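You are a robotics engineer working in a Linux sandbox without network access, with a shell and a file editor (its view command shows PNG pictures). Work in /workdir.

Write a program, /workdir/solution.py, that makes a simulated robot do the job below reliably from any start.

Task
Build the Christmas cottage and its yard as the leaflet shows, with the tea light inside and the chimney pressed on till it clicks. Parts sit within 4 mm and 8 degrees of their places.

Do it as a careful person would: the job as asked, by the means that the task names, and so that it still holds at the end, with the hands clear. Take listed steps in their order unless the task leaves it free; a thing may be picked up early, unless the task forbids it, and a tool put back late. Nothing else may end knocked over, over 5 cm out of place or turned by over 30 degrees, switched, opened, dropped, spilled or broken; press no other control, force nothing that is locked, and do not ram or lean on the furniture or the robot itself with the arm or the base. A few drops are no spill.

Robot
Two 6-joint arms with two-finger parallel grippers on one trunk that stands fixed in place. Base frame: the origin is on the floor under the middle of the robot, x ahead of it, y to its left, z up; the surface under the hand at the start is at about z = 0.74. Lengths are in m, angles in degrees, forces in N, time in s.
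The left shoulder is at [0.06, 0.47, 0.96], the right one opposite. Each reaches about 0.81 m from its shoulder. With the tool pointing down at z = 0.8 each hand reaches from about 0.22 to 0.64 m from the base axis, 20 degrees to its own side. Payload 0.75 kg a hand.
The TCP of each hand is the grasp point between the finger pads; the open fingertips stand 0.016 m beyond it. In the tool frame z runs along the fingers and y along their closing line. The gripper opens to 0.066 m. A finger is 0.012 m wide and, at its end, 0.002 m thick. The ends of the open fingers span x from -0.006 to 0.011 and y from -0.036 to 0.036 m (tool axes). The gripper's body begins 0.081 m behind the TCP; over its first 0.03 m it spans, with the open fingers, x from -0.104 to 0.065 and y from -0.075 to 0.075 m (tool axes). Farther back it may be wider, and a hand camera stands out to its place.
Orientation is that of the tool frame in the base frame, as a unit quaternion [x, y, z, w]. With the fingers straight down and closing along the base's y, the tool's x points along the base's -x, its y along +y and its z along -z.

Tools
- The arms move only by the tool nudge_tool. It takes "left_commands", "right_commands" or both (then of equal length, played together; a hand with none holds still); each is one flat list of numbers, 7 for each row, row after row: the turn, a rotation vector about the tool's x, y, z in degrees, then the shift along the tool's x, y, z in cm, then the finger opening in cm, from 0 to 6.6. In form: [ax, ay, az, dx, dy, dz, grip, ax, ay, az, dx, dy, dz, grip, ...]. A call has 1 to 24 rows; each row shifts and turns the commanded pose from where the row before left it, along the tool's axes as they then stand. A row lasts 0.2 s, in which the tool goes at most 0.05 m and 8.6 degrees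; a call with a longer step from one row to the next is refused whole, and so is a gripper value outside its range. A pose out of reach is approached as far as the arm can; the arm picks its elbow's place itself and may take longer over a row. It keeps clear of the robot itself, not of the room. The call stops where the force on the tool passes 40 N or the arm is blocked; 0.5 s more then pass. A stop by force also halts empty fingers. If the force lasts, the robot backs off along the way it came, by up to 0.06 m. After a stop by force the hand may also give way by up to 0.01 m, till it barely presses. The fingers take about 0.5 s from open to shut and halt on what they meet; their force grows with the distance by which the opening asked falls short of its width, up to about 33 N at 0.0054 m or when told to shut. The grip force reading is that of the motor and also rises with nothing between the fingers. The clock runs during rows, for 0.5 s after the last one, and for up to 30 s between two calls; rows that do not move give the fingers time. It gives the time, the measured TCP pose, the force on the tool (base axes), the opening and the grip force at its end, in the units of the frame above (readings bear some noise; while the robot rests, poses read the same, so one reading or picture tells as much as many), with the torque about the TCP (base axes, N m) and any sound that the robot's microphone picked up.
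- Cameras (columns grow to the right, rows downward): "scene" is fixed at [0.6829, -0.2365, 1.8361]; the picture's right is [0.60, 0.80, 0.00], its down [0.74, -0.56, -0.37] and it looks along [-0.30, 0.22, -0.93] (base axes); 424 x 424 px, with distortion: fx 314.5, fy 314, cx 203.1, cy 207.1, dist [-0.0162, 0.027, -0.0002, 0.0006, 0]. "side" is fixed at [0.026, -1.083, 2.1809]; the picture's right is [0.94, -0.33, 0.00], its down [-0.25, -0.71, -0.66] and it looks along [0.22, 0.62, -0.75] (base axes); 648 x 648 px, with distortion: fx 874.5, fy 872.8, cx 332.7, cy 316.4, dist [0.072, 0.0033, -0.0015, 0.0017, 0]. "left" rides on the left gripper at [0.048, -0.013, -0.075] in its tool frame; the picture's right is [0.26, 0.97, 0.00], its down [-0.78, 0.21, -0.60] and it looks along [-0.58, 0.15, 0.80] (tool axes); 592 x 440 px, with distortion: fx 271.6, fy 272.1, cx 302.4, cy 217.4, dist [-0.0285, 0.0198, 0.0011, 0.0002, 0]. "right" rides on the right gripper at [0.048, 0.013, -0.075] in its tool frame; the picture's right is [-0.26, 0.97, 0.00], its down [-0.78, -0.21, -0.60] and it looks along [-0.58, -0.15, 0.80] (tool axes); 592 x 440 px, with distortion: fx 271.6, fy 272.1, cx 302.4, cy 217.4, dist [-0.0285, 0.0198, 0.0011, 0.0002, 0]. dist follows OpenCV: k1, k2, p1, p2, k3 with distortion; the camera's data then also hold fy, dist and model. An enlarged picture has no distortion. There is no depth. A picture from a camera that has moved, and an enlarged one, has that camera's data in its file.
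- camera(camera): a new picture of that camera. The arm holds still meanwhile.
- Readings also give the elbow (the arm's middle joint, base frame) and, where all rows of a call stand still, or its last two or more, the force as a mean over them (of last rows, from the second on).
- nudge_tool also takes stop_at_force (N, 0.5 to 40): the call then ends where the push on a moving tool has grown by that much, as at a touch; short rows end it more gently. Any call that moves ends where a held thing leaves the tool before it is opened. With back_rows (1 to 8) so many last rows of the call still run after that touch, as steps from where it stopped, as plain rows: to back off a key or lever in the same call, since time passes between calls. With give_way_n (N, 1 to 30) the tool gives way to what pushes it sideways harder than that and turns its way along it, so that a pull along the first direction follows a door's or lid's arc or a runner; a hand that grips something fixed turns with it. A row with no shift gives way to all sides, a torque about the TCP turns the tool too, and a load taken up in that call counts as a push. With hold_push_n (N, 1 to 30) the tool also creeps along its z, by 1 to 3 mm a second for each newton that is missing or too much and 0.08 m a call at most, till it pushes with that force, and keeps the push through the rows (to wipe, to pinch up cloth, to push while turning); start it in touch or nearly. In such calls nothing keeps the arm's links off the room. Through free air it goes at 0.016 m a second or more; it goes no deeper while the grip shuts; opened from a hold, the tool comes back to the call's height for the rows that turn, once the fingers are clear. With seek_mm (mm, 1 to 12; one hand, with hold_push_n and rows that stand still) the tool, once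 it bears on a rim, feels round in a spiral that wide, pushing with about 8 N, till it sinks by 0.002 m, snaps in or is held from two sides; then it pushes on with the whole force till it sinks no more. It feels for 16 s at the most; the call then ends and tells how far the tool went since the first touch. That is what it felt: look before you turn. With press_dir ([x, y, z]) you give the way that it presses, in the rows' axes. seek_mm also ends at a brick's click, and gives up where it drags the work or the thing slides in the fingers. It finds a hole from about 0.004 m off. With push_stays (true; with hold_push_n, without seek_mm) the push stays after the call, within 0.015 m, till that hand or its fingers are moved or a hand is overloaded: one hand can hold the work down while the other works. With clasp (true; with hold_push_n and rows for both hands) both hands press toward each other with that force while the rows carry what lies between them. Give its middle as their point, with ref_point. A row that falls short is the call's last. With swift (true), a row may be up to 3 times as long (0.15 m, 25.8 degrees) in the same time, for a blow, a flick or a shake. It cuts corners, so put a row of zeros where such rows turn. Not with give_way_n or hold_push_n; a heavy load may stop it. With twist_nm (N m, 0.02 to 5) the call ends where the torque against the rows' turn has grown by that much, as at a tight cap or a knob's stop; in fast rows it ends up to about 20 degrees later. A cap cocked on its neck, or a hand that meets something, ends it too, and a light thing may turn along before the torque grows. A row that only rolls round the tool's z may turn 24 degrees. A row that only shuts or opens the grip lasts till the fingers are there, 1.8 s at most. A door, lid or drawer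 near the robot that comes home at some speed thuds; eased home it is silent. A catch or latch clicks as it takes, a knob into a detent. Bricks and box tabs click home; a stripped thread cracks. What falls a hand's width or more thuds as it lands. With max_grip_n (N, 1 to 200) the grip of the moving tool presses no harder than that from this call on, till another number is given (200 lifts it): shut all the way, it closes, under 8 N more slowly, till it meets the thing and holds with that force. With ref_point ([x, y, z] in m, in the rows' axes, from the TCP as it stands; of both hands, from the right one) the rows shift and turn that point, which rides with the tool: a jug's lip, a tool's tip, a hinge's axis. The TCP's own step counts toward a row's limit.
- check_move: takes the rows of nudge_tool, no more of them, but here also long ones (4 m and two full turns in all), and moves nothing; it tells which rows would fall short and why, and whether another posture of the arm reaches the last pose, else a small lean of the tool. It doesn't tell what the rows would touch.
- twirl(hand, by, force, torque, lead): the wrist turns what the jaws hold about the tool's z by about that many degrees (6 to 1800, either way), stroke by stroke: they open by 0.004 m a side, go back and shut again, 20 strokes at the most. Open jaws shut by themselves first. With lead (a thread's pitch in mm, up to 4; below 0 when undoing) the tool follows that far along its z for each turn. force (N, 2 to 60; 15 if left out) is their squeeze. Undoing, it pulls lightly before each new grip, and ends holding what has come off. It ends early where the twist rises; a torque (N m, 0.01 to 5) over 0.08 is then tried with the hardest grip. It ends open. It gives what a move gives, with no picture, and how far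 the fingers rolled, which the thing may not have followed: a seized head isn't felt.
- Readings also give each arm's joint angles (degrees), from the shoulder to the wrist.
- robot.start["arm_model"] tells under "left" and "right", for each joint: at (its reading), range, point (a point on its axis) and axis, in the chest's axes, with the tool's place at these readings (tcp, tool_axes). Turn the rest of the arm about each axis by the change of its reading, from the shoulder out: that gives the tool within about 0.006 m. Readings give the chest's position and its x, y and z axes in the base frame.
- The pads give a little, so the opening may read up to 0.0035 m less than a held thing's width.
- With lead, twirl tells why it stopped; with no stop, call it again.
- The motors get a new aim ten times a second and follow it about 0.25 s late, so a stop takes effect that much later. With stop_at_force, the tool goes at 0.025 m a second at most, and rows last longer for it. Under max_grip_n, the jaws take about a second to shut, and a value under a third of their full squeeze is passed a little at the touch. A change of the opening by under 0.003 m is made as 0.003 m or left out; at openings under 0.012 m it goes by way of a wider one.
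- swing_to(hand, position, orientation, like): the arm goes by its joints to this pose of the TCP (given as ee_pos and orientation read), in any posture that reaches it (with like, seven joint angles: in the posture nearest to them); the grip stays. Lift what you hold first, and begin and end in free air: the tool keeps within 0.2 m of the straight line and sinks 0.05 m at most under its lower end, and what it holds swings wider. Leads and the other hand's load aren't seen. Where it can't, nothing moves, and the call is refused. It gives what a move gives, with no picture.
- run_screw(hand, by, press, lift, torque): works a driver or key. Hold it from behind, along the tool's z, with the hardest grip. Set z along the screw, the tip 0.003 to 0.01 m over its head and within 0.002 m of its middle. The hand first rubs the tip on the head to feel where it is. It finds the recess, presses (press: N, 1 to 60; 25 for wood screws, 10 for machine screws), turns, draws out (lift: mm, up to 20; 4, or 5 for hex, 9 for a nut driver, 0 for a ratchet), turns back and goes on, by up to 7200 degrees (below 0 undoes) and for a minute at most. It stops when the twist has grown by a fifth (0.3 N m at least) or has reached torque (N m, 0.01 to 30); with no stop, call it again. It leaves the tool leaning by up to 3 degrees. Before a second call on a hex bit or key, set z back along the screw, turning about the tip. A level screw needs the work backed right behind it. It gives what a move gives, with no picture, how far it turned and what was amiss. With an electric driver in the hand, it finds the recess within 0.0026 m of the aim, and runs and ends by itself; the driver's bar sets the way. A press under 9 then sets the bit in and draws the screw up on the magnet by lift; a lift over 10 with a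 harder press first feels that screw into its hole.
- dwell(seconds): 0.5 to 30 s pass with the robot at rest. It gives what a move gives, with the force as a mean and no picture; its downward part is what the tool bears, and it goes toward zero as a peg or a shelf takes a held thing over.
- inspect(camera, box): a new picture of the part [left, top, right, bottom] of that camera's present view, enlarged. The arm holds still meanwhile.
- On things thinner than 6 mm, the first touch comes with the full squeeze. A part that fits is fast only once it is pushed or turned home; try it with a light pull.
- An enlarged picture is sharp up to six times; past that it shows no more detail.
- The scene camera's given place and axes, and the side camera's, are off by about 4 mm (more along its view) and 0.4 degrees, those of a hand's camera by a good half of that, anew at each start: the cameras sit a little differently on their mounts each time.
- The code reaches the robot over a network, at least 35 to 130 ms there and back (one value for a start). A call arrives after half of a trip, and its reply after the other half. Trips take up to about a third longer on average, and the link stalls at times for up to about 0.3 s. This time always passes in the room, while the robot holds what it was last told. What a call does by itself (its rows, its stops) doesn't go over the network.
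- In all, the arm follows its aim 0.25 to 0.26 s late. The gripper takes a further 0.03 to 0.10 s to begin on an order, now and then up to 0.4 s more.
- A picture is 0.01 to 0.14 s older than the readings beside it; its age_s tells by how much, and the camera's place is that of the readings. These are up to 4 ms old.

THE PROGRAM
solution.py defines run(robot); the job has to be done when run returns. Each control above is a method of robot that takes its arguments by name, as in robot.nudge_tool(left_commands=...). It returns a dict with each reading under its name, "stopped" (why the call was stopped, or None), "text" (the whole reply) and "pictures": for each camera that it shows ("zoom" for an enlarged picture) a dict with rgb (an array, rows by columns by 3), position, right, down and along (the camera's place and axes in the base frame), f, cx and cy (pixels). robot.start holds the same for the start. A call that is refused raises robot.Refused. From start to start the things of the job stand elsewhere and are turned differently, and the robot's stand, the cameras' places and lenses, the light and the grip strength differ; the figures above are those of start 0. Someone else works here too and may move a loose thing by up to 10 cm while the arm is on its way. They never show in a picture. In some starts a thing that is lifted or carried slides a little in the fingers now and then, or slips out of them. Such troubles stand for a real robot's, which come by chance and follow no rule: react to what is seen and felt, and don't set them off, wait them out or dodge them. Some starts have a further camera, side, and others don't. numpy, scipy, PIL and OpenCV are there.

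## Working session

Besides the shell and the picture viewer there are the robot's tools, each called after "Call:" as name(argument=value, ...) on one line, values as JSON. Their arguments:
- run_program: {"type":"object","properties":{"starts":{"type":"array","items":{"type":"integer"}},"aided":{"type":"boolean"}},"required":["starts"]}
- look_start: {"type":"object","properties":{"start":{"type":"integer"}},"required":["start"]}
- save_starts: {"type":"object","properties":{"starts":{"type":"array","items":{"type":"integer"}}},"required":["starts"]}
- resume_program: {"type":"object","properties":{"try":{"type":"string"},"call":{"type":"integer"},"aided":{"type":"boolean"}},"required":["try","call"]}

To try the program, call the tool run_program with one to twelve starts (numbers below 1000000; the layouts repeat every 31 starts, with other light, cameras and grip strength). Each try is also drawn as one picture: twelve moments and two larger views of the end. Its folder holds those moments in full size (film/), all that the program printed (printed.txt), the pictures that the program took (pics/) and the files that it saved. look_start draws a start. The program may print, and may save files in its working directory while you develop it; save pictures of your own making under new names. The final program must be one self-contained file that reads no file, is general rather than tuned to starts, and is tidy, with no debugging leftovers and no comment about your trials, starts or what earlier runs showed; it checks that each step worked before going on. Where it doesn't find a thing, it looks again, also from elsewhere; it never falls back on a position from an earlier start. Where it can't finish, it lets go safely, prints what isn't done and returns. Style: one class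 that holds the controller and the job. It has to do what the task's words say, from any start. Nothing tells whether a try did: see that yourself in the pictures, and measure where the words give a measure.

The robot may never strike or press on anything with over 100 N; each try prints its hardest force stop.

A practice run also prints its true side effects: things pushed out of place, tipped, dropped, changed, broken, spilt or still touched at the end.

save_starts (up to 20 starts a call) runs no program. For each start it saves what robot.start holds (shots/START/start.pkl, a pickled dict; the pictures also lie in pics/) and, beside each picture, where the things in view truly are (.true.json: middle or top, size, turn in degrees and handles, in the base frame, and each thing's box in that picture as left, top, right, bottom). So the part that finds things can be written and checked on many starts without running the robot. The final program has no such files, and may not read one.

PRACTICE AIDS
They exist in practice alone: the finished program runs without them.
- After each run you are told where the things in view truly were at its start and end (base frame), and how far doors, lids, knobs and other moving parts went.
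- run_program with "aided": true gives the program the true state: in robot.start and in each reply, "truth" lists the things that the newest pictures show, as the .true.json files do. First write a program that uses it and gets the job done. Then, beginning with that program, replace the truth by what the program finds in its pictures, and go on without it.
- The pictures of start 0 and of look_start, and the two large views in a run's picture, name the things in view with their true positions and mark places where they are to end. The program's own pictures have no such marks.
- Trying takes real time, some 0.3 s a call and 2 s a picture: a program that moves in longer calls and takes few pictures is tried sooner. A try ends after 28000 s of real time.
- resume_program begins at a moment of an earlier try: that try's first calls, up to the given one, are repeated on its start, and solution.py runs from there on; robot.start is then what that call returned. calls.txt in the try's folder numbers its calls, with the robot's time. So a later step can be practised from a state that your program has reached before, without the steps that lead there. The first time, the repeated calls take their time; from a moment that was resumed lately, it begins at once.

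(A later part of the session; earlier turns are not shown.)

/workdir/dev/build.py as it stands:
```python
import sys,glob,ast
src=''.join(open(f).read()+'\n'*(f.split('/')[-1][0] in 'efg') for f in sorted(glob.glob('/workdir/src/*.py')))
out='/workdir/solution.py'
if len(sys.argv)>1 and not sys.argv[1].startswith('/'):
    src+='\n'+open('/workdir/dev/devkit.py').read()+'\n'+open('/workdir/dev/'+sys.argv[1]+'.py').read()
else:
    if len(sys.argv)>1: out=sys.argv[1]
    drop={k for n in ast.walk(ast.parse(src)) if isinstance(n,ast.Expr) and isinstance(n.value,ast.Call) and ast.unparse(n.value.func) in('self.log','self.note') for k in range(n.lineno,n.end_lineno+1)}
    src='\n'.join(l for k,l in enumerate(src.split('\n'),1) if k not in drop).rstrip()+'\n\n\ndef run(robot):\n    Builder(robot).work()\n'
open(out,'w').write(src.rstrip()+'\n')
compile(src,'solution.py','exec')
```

Call:
run_program(starts=[129,130,162,132,135,168,139,140,142,144])

```text
start 129: the program ran to its end; ended at 1576 s after 943 calls; force stops 0; side effects: none; picture: runs/054_start129/film.png
truly, at the start (base frame, m): snowy yard base middle [0.519, 0.016, 0.752], turned -91.0 degrees; grooved corner post middle [0.365, 0.451, 0.785], turned -95.0 degrees; grooved corner post middle [0.359, 0.386, 0.785], turned -95.0 degrees; grooved corner post middle [0.354, 0.32, 0.785], turned -95.0 degrees; grooved corner post middle [0.348, 0.254, 0.785], turned -95.0 degrees; door wall middle [0.421, 0.412, 0.793], turned -95.0 degrees; window wall middle [0.411, 0.282, 0.793], turned -95.0 degrees; gable wall middle [0.483, 0.427, 0.812], turned -95.0 degrees; gable wall middle [0.558, 0.42, 0.812], turned -95.0 degrees; battery tea light middle [0.286, -0.382, 0.759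], turned 100.0 degrees; cottage roof middle [0.552, 0.271, 0.794], turned -74.0 degrees; picket fence middle [0.358, -0.378, 0.77], turned -91.0 degrees; picket fence middle [0.413, -0.379, 0.77], turned -91.0 degrees; green brush tree middle [0.587, -0.121, 0.775], turned 110.0 degrees; pink brush tree middle [0.559, -0.301, 0.786], turned -91.0 degrees; red brush tree middle [0.618, -0.312, 0.788], turned -166.0 degrees
truly, at the end (base frame, m): snowy yard base middle [0.373, 0.037, 0.752], turned -91.0 degrees; grooved corner post middle [0.445, 0.09, 0.787], turned 180.0 degrees; grooved corner post middle [0.444, -0.016, 0.787], turned 89.0 degrees; grooved corner post middle [0.37, -0.015, 0.787], turned 0.0 degrees; grooved corner post middle [0.371, 0.09, 0.787], turned -91.0 degrees; door wall middle [0.371, 0.038, 0.795], turned 89.0 degrees; window wall middle [0.445, 0.037, 0.795], turned 89.0 degrees; gable wall middle [0.407, -0.016, 0.814], turned 179.0 degrees; gable wall middle [0.408, 0.09, 0.814], turned 179.0 degrees; battery tea light middle [0.408, 0.036, 0.778], turned 36.0 degrees; cottage roof middle [0.407, 0.037, 0.859], turned 89.0 degrees; picket fence middle [0.286, -0.02, 0.772], turned 89.0 degrees; picket fence middle [0.288, 0.097, 0.772], turned 89.0 degrees; green brush tree middle [0.436, 0.14, 0.806], turned 140.0 degrees; pink brush tree middle [0.354, 0.137, 0.788], turned 115.0 degrees; red brush tree middle [0.427, -0.066, 0.796], turned -45.0 degrees
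The cottage and its yard are built.

start 130: the program ran to its end; ended at 1320 s after 831 calls; force stops 0; side effects: none; picture: runs/054_start130/film.png
truly, at the start (base frame, m): snowy yard base middle [0.508, -0.007, 0.752], turned 14.0 degrees; grooved corner post middle [0.394, 0.451, 0.785], turned -108.0 degrees; grooved corner post middle [0.374, 0.388, 0.785], turned -108.0 degrees; grooved corner post middle [0.353, 0.326, 0.785], turned -108.0 degrees; grooved corner post middle [0.333, 0.263, 0.785], turned -108.0 degrees; door wall middle [0.441, 0.399, 0.793], turned -108.0 degrees; window wall middle [0.4, 0.276, 0.793], turned -108.0 degrees; gable wall middle [0.504, 0.4, 0.812], turned -108.0 degrees; gable wall middle [0.575, 0.376, 0.812], turned -108.0 degrees; battery tea light middle [0.508, -0.377, 0.776], turned -93.0 degrees; cottage roof middle [0.5, 0.217, 0.794], turned -4.0 degrees; picket fence middle [0.402, -0.386, 0.77], turned -84.0 degrees; picket fence middle [0.456, -0.38, 0.77], turned -84.0 degrees; green brush tree middle [0.584, -0.201, 0.804], turned -84.0 degrees; pink brush tree middle [0.592, -0.286, 0.786], turned -84.0 degrees; red brush tree middle [0.608, -0.439, 0.788], turned 41.0 degrees
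truly, at the end (base frame, m): snowy yard base middle [0.375, 0.013, 0.752], turned 17.0 degrees; grooved corner post middle [0.302, 0.066, 0.787], turned -73.0 degrees; grooved corner post middle [0.404, 0.097, 0.787], turned -162.0 degrees; grooved corner post middle [0.426, 0.027, 0.788], turned 107.0 degrees; grooved corner post middle [0.324, -0.005, 0.787], turned 17.0 degrees; door wall middle [0.376, 0.011, 0.795], turned -163.0 degrees; window wall middle [0.354, 0.082, 0.795], turned -163.0 degrees; gable wall middle [0.415, 0.061, 0.814], turned 107.0 degrees; gable wall middle [0.313, 0.03, 0.814], turned 107.0 degrees; battery tea light middle [0.365, 0.047, 0.778], turned -42.0 degrees; cottage roof middle [0.364, 0.046, 0.859], turned 17.0 degrees; picket fence middle [0.455, -0.052, 0.772], turned -163.0 degrees; picket fence middle [0.345, -0.086, 0.772], turned 17.0 degrees; green brush tree middle [0.258, 0.042, 0.806], turned -125.0 degrees; pink brush tree middle [0.285, -0.036, 0.788], turned -73.0 degrees; red brush tree middle [0.457, 0.096, 0.797], turned 32.0 degrees
The cottage and its yard are built.

start 162: the program ran to its end; ended at 1681 s after 1005 calls; force stops 0; side effects: none; picture: runs/054_start162/film.png
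truly, at the start (base frame, m): snowy yard base middle [0.52, 0.02, 0.752], turned -95.0 degrees; grooved corner post middle [0.372, 0.464, 0.785], turned -98.0 degrees; grooved corner post middle [0.363, 0.398, 0.785], turned -98.0 degrees; grooved corner post middle [0.354, 0.333, 0.785], turned -98.0 degrees; grooved corner post middle [0.345, 0.268, 0.785], turned -98.0 degrees; door wall middle [0.426, 0.421, 0.793], turned -98.0 degrees; window wall middle [0.408, 0.292, 0.793], turned -98.0 degrees; gable wall middle [0.488, 0.432, 0.812], turned -98.0 degrees; gable wall middle [0.563, 0.422, 0.812], turned -98.0 degrees; battery tea light middle [0.357, -0.242, 0.776], turned 57.0 degrees; cottage roof middle [0.568, 0.266, 0.794], turned -17.0 degrees; picket fence middle [0.337, -0.365, 0.77], turned -96.0 degrees; picket fence middle [0.392, -0.37, 0.77], turned -96.0 degrees; green brush tree middle [0.612, -0.201, 0.798], turned -121.0 degrees; pink brush tree middle [0.544, -0.305, 0.786], turned -96.0 degrees; red brush tree middle [0.536, -0.39, 0.794], turned -96.0 degrees
truly, at the end (base frame, m): snowy yard base middle [0.368, 0.037, 0.752], turned -95.0 degrees; grooved corner post middle [0.444, 0.083, 0.787], turned 175.0 degrees; grooved corner post middle [0.434, -0.022, 0.787], turned 85.0 degrees; grooved corner post middle [0.361, -0.016, 0.787], turned -5.0 degrees; grooved corner post middle [0.37, 0.09, 0.787], turned -95.0 degrees; door wall middle [0.366, 0.038, 0.795], turned -95.0 degrees; window wall middle [0.439, 0.031, 0.795], turned 85.0 degrees; gable wall middle [0.397, -0.019, 0.814], turned 174.0 degrees; gable wall middle [0.407, 0.087, 0.814], turned -5.0 degrees; battery tea light middle [0.403, 0.035, 0.778],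 turned 141.0 degrees; cottage roof middle [0.402, 0.034, 0.859], turned -95.0 degrees; picket fence middle [0.276, -0.014, 0.772], turned 85.0 degrees; picket fence middle [0.287, 0.102, 0.772], turned 85.0 degrees; green brush tree middle [0.439, 0.134, 0.806], turned 112.0 degrees; pink brush tree middle [0.357, 0.138, 0.788], turned -91.0 degrees; red brush tree middle [0.413, -0.07, 0.796], turned 123.0 degrees
The cottage and its yard are built.

start 132: the program ran to its end; ended at 1693 s after 929 calls; force stops 0; side effects: none; picture: runs/054_start132/film.png
truly, at the start (base frame, m): snowy yard base middle [0.426, 0.128, 0.752], turned -159.0 degrees; grooved corner post middle [0.307, 0.563, 0.785], turned -95.0 degrees; grooved corner post middle [0.301, 0.497, 0.785], turned -95.0 degrees; grooved corner post middle [0.296, 0.431, 0.785], turned -95.0 degrees; grooved corner post middle [0.29, 0.365, 0.785], turned -95.0 degrees; door wall middle [0.363, 0.523, 0.793], turned -95.0 degrees; window wall middle [0.353, 0.393, 0.793], turned -95.0 degrees; gable wall middle [0.425, 0.538, 0.812], turned -95.0 degrees; gable wall middle [0.5, 0.532, 0.812], turned -95.0 degrees; battery tea light middle [0.25, -0.327, 0.753], turned -101.0 degrees; cottage roof middle [0.482, 0.363, 0.794], turned -92.0 degrees; picket fence middle [0.343, -0.283, 0.77], turned -84.0 degrees; picket fence middle [0.398, -0.278, 0.77], turned -84.0 degrees; green brush tree middle [0.525, -0.098, 0.804], turned -84.0 degrees; pink brush tree middle [0.534, -0.183, 0.786], turned -84.0 degrees; red brush tree middle [0.56, -0.409, 0.754], turned -117.0 degrees
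truly, at the end (base frame, m): snowy yard base middle [0.394, 0.096, 0.752], turned -160.0 degrees; grooved corner post middle [0.468, 0.047, 0.787], turned 111.0 degrees; grooved corner post middle [0.369, 0.01, 0.787], turned 20.0 degrees; grooved corner post middle [0.343, 0.079, 0.787], turned -70.0 degrees; grooved corner post middle [0.443, 0.116, 0.787], turned -160.0 degrees; door wall middle [0.393, 0.098, 0.795], turned 21.0 degrees; window wall middle [0.419, 0.029, 0.795], turned -160.0 degrees; gable wall middle [0.356, 0.045, 0.814], turned 110.0 degrees; gable wall middle [0.456, 0.082, 0.814], turned -70.0 degrees; battery tea light middle [0.406, 0.063, 0.778], turned -48.0 degrees; cottage roof middle [0.405, 0.063, 0.859], turned -159.0 degrees; picket fence middle [0.31, 0.157, 0.772], turned -160.0 degrees; picket fence middle [0.419, 0.197, 0.772], turned -160.0 degrees; green brush tree middle [0.512, 0.073, 0.806], turned -149.0 degrees; pink brush tree middle [0.481, 0.149, 0.788], turned 3.0 degrees; red brush tree middle [0.316, 0.009, 0.796], turned -32.0 degrees
The cottage and its yard are built.

start 135: the program ran to its end; ended at 1670 s after 961 calls; force stops 0; side effects: none; picture: runs/054_start135/film.png
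truly, at the start (base frame, m): snowy yard base middle [0.485, 0.11, 0.752], turned 83.0 degrees; grooved corner post middle [0.415, 0.522, 0.785], turned -88.0 degrees; grooved corner post middle [0.417, 0.456, 0.785], turned -88.0 degrees; grooved corner post middle [0.419, 0.39, 0.785], turned -88.0 degrees; grooved corner post middle [0.421, 0.324, 0.785], turned -88.0 degrees; door wall middle [0.476, 0.488, 0.793], turned -88.0 degrees; window wall middle [0.48, 0.358, 0.793], turned -88.0 degrees; gable wall middle [0.536, 0.51, 0.812], turned -88.0 degrees; gable wall middle [0.611, 0.512, 0.812], turned -88.0 degrees; battery tea light middle [0.596, -0.133, 0.776], turned -166.0 degrees; cottage roof middle [0.578, 0.353, 0.794], turned 71.0 degrees; picket fence middle [0.405, -0.259, 0.77], turned -94.0 degrees; picket fence middle [0.46, -0.262, 0.77], turned -94.0 degrees; green brush tree middle [0.668, -0.193, 0.798], turned -16.0 degrees; pink brush tree middle [0.541, -0.419, 0.753], turned -13.0 degrees; red brush tree middle [0.604, -0.277, 0.794], turned -94.0 degrees
truly, at the end (base frame, m): snowy yard base middle [0.387, 0.1, 0.753], turned 85.0 degrees; grooved corner post middle [0.31, 0.054, 0.786], turned -6.0 degrees; grooved corner post middle [0.32, 0.159, 0.787], turned -95.0 degrees; grooved corner post middle [0.393, 0.152, 0.788], turned 175.0 degrees; grooved corner post middle [0.383, 0.047, 0.787], turned 85.0 degrees; door wall middle [0.389, 0.1, 0.795], turned -95.0 degrees; window wall middle [0.315, 0.107, 0.794], turned 84.0 degrees; gable wall middle [0.356, 0.156, 0.814], turned -6.0 degrees; gable wall middle [0.345, 0.05, 0.813], turned -6.0 degrees; battery tea light middle [0.352, 0.103, 0.778], turned -176.0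 degrees; cottage roof middle [0.35, 0.102, 0.858], turned 84.0 degrees; picket fence middle [0.478, 0.149, 0.773], turned -95.0 degrees; picket fence middle [0.467, 0.034, 0.773], turned 85.0 degrees; green brush tree middle [0.315, 0.003, 0.805], turned 106.0 degrees; pink brush tree middle [0.397, -0.002, 0.788], turned -107.0 degrees; red brush tree middle [0.342, 0.207, 0.797], turned 25.0 degrees
The cottage and its yard are built.

start 168: the program ran to its end; ended at 1601 s after 914 calls; force stops 0; side effects: none; picture: runs/054_start168/film.png
truly, at the start (base frame, m): snowy yard base middle [0.468, 0.043, 0.752], turned -79.0 degrees; grooved corner post middle [0.37, 0.456, 0.785], turned -91.0 degrees; grooved corner post middle [0.368, 0.39, 0.785], turned -91.0 degrees; grooved corner post middle [0.367, 0.324, 0.785], turned -91.0 degrees; grooved corner post middle [0.365, 0.258, 0.785], turned -91.0 degrees; door wall middle [0.429, 0.42, 0.793], turned -91.0 degrees; window wall middle [0.426, 0.29, 0.793], turned -91.0 degrees; gable wall middle [0.489, 0.438, 0.812], turned -91.0 degrees; gable wall middle [0.564, 0.436, 0.812], turned -91.0 degrees; battery tea light middle [0.543, -0.254, 0.776], turned -171.0 degrees; cottage roof middle [0.557, 0.296, 0.794], turned 2.0 degrees; picket fence middle [0.359, -0.354, 0.77], turned -91.0 degrees; picket fence middle [0.414, -0.355, 0.77], turned -91.0 degrees; green brush tree middle [0.562, -0.194, 0.804], turned -91.0 degrees; pink brush tree middle [0.621, -0.263, 0.78], turned -171.0 degrees; red brush tree middle [0.459, -0.429, 0.788], turned -14.0 degrees
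truly, at the end (base frame, m): snowy yard base middle [0.37, 0.039, 0.752], turned -78.0 degrees; grooved corner post middle [0.429, 0.106, 0.787], turned -168.0 degrees; grooved corner post middle [0.452, 0.003, 0.787], turned 102.0 degrees; grooved corner post middle [0.38, -0.013, 0.787], turned 13.0 degrees; grooved corner post middle [0.357, 0.09, 0.787], turned -77.0 degrees; door wall middle [0.368, 0.038, 0.795], turned 103.0 degrees; window wall middle [0.441, 0.054, 0.795], turned -78.0 degrees; gable wall middle [0.416, -0.006, 0.814], turned -168.0 degrees; gable wall middle [0.393, 0.099, 0.814], turned -168.0 degrees; battery tea light middle [0.405, 0.047, 0.778], turned 157.0 degrees; cottage roof middle [0.405, 0.045, 0.859], turned -78.0 degrees; picket fence middle [0.299, -0.036, 0.772], turned 102.0 degrees; picket fence middle [0.274, 0.077, 0.772], turned 102.0 degrees; green brush tree middle [0.409, 0.153, 0.806], turned 115.0 degrees; pink brush tree middle [0.329, 0.132, 0.788], turned 178.0 degrees; red brush tree middle [0.446, -0.05, 0.796], turned 28.0 degrees
The cottage and its yard are built.

start 139: the program ran to its end; ended at 1621 s after 951 calls; force stops 0; side effects: none; picture: runs/054_start139/film.png
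truly, at the start (base frame, m): snowy yard base middle [0.49, 0.115, 0.752], turned -90.0 degrees; grooved corner post middle [0.371, 0.558, 0.785], turned -103.0 degrees; grooved corner post middle [0.356, 0.494, 0.785], turned -103.0 degrees; grooved corner post middle [0.341, 0.43, 0.785], turned -103.0 degrees; grooved corner post middle [0.326, 0.365, 0.785], turned -103.0 degrees; door wall middle [0.422, 0.511, 0.793], turned -103.0 degrees; window wall middle [0.392, 0.384, 0.793], turned -103.0 degrees; gable wall middle [0.485, 0.517, 0.812], turned -103.0 degrees; gable wall middle [0.558, 0.5, 0.812], turned -103.0 degrees; battery tea light middle [0.361, -0.112, 0.776], turned 124.0 degrees; cottage roof middle [0.551, 0.38, 0.785], turned 77.0 degrees; picket fence middle [0.358, -0.244, 0.77], turned -93.0 degrees; picket fence middle [0.413, -0.247, 0.77], turned -93.0 degrees; green brush tree middle [0.623, -0.151, 0.798], turned 31.0 degrees; pink brush tree middle [0.562, -0.174, 0.786], turned -93.0 degrees; red brush tree middle [0.559, -0.326, 0.788], turned 152.0 degrees
truly, at the end (base frame, m): snowy yard base middle [0.373, 0.111, 0.752], turned -91.0 degrees; grooved corner post middle [0.446, 0.163, 0.787], turned 180.0 degrees; grooved corner post middle [0.444, 0.057, 0.787], turned 89.0 degrees; grooved corner post middle [0.37, 0.058, 0.787], turned 0.0 degrees; grooved corner post middle [0.372, 0.164, 0.787], turned -91.0 degrees; door wall middle [0.371, 0.111, 0.795], turned -91.0 degrees; window wall middle [0.444, 0.111, 0.795], turned -91.0 degrees; gable wall middle [0.408, 0.058, 0.814], turned 179.0 degrees; gable wall middle [0.409, 0.164, 0.814], turned 179.0 degrees; battery tea light middle [0.408, 0.11, 0.778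], turned 29.0 degrees; cottage roof middle [0.408, 0.11, 0.859], turned 89.0 degrees; picket fence middle [0.286, 0.055, 0.772], turned 89.0 degrees; picket fence middle [0.288, 0.171, 0.772], turned 89.0 degrees; green brush tree middle [0.436, 0.213, 0.806], turned 35.0 degrees; pink brush tree middle [0.354, 0.211, 0.788], turned 75.0 degrees; red brush tree middle [0.426, 0.008, 0.796], turned 136.0 degrees
The cottage and its yard are built.

start 140: the program ran to its end; ended at 1811 s after 1034 calls; force stops 0; side effects: none; picture: runs/054_start140/film.png
truly, at the start (base frame, m): snowy yard base middle [0.434, 0.014, 0.752], turned -91.0 degrees; grooved corner post middle [0.323, 0.444, 0.785], turned -98.0 degrees; grooved corner post middle [0.315, 0.378, 0.785], turned -98.0 degrees; grooved corner post middle [0.306, 0.313, 0.785], turned -98.0 degrees; grooved corner post middle [0.297, 0.247, 0.785], turned -98.0 degrees; door wall middle [0.378, 0.401, 0.793], turned -98.0 degrees; window wall middle [0.361, 0.272, 0.793], turned -98.0 degrees; gable wall middle [0.44, 0.413, 0.812], turned -98.0 degrees; gable wall middle [0.515, 0.403, 0.812], turned -98.0 degrees; battery tea light middle [0.515, -0.285, 0.776], turned 8.0 degrees; cottage roof middle [0.493, 0.241, 0.794], turned 98.0 degrees; picket fence middle [0.315, -0.365, 0.77], turned -90.0 degrees; picket fence middle [0.37, -0.365, 0.77], turned -90.0 degrees; green brush tree middle [0.572, -0.361, 0.798], turned -76.0 degrees; pink brush tree middle [0.561, -0.505, 0.753], turned -124.0 degrees; red brush tree middle [0.495, -0.437, 0.788], turned 111.0 degrees
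truly, at the end (base frame, m): snowy yard base middle [0.364, 0.043, 0.752], turned -90.0 degrees; grooved corner post middle [0.436, 0.096, 0.787], turned -180.0 degrees; grooved corner post middle [0.436, -0.01, 0.787], turned 89.0 degrees; grooved corner post middle [0.362, -0.01, 0.787], turned 0.0 degrees; grooved corner post middle [0.362, 0.096, 0.787], turned -90.0 degrees; door wall middle [0.362, 0.043, 0.795], turned 90.0 degrees; window wall middle [0.436, 0.043, 0.795], turned 90.0 degrees; gable wall middle [0.399, -0.01, 0.814], turned 180.0 degrees; gable wall middle [0.399, 0.096, 0.814], turned 180.0 degrees; battery tea light middle [0.399, 0.043, 0.778], turned -157.0 degrees; cottage roof middle [0.399, 0.042, 0.859], turned -90.0 degrees; picket fence middle [0.278, -0.015, 0.772], turned 90.0 degrees; picket fence middle [0.278, 0.1, 0.772], turned -90.0 degrees; green brush tree middle [0.426, 0.146, 0.806], turned -71.0 degrees; pink brush tree middle [0.344, 0.143, 0.788], turned -145.0 degrees; red brush tree middle [0.419, -0.06, 0.796], turned 148.0 degrees
The cottage and its yard are built.

start 142: the program ran to its end; ended at 1727 s after 1032 calls; force stops 0; side effects: none; picture: runs/054_start142/film.png
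truly, at the start (base frame, m): snowy yard base middle [0.418, -0.021, 0.752], turned -93.0 degrees; grooved corner post middle [0.361, 0.434, 0.785], turned -81.0 degrees; grooved corner post middle [0.372, 0.369, 0.785], turned -81.0 degrees; grooved corner post middle [0.383, 0.304, 0.785], turned -81.0 degrees; grooved corner post middle [0.393, 0.239, 0.785], turned -81.0 degrees; door wall middle [0.426, 0.409, 0.793], turned -81.0 degrees; window wall middle [0.447, 0.281, 0.793], turned -81.0 degrees; gable wall middle [0.482, 0.439, 0.812], turned -81.0 degrees; gable wall middle [0.556, 0.451, 0.812], turned -81.0 degrees; battery tea light middle [0.319, -0.218, 0.776], turned 17.0 degrees; cottage roof middle [0.57, 0.324, 0.794], turned 98.0 degrees; picket fence middle [0.359, -0.412, 0.77], turned -84.0 degrees; picket fence middle [0.414, -0.406, 0.77], turned -84.0 degrees; green brush tree middle [0.541, -0.227, 0.804], turned -84.0 degrees; pink brush tree middle [0.55, -0.312, 0.786], turned -84.0 degrees; red brush tree middle [0.698, -0.403, 0.754], turned 105.0 degrees
truly, at the end (base frame, m): snowy yard base middle [0.368, 0.047, 0.752], turned -93.0 degrees; grooved corner post middle [0.443, 0.096, 0.787], turned 177.0 degrees; grooved corner post middle [0.438, -0.009, 0.787], turned 88.0 degrees; grooved corner post middle [0.364, -0.006, 0.787], turned -3.0 degrees; grooved corner post middle [0.369, 0.1, 0.787], turned -93.0 degrees; door wall middle [0.367, 0.048, 0.795], turned 87.0 degrees; window wall middle [0.44, 0.044, 0.795], turned -93.0 degrees; gable wall middle [0.4, -0.008, 0.814], turned -3.0 degrees; gable wall middle [0.406, 0.099, 0.814], turned 177.0 degrees; battery tea light middle [0.403, 0.046, 0.778], turned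 -21.0 degrees; cottage roof middle [0.403, 0.047, 0.859], turned -93.0 degrees; picket fence middle [0.28, -0.006, 0.772], turned 87.0 degrees; picket fence middle [0.286, 0.109, 0.772], turned 87.0 degrees; green brush tree middle [0.436, 0.147, 0.806], turned -88.0 degrees; pink brush tree middle [0.354, 0.148, 0.788], turned -99.0 degrees; red brush tree middle [0.418, -0.058, 0.796], turned -113.0 degrees
The cottage and its yard are built.

start 144: the program ran to its end; ended at 1569 s after 942 calls; force stops 0; side effects: none; picture: runs/054_start144/film.png
truly, at the start (base frame, m): snowy yard base middle [0.572, 0.062, 0.752], turned -89.0 degrees; grooved corner post middle [0.427, 0.513, 0.785], turned -105.0 degrees; grooved corner post middle [0.411, 0.45, 0.785], turned -105.0 degrees; grooved corner post middle [0.394, 0.386, 0.785], turned -105.0 degrees; grooved corner post middle [0.377, 0.322, 0.785], turned -105.0 degrees; door wall middle [0.477, 0.464, 0.793], turned -105.0 degrees; window wall middle [0.444, 0.339, 0.793], turned -105.0 degrees; gable wall middle [0.54, 0.468, 0.812], turned -105.0 degrees; gable wall middle [0.612, 0.449, 0.812], turned -105.0 degrees; battery tea light middle [0.39, -0.142, 0.776], turned 66.0 degrees; cottage roof middle [0.553, 0.323, 0.794], turned -105.0 degrees; picket fence middle [0.414, -0.329, 0.77], turned -90.0 degrees; picket fence middle [0.469, -0.329, 0.77], turned -90.0 degrees; green brush tree middle [0.672, -0.249, 0.798], turned -5.0 degrees; pink brush tree middle [0.368, -0.243, 0.78], turned -11.0 degrees; red brush tree middle [0.67, -0.172, 0.788], turned 129.0 degrees
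truly, at the end (base frame, m): snowy yard base middle [0.399, 0.043, 0.752], turned -89.0 degrees; grooved corner post middle [0.47, 0.098, 0.788], turned -179.0 degrees; grooved corner post middle [0.472, -0.009, 0.788], turned 92.0 degrees; grooved corner post middle [0.398, -0.01, 0.788], turned 1.0 degrees; grooved corner post middle [0.396, 0.096, 0.787], turned -89.0 degrees; door wall middle [0.397, 0.043, 0.795], turned 91.0 degrees; window wall middle [0.47, 0.045, 0.795], turned 91.0 degrees; gable wall middle [0.434, -0.01, 0.814], turned 1.0 degrees; gable wall middle [0.432, 0.097, 0.814], turned -179.0 degrees; battery tea light middle [0.434, 0.045, 0.778], turned 161.0 degrees; cottage roof middle [0.433, 0.046, 0.859], turned 91.0 degrees; picket fence middle [0.314, -0.016, 0.772], turned 91.0 degrees; picket fence middle [0.312, 0.099, 0.772], turned -89.0 degrees; green brush tree middle [0.459, 0.147, 0.806], turned -164.0 degrees; pink brush tree middle [0.377, 0.143, 0.788], turned 106.0 degrees; red brush tree middle [0.456, -0.058, 0.796], turned -175.0 degrees
The cottage and its yard are built.
```

```bash
cd /workdir && export OMP_NUM_THREADS=1 && python dev/build.py && cmp solution.py bak/final_053.py && echo same; wc -l solution.py; awk 'length>130' solution.py | wc -l; grep -nE "self\.log|self\.note|open\(|imwrite|pickle|truth" solution.py | head; grep -n "print(" solution.py; for d in runs/054_*; do echo $d; grep -E "TROUBLE|ASIDE|GAVE|reply" $d/log.txt; done
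```

```text
same
2539 solution.py
0
1087:            self.note_joints(arm, pose(Rotation.from_quat(reply[hand + "_orientation"]).as_matrix(), reply[hand + "_ee_pos"]))
1111:            self.note_joints(shot.arm, view.pose @ inverse(shot.arm.lens))
2531:            print(f"Stopped: {trouble}.")
2535:            print(f"Not in place: {', '.join(missing)}." if missing else "The cottage and its yard are built.")
runs/054_start129
[63 142s] ASIDE green tree
[612 1001s]   reply ['heard: snap']
runs/054_start130
[538 869s]   reply ['heard: snap']
runs/054_start132
[63 141s] ASIDE chimney
[541 977s]   reply ['heard: snap']
runs/054_start135
[571 978s]   reply ['heard: snap']
runs/054_start139
[604 1001s]   reply ['heard: snap']
runs/054_start140
[121 254s] ASIDE roof
[681 1153s]   reply ['heard: snap']
runs/054_start142
[578 926s]   reply ['heard: snap']
[914 1551s] TROUBLE the fence 1 sits badly in the fingers
runs/054_start144
[563 906s]   reply ['heard: snap']
runs/054_start162
[601 949s]   reply ['heard: snap']
[899 1508s] TROUBLE the fence 1 sits badly in the fingers
runs/054_start168
[554 938s]   reply ['heard: snap']
```

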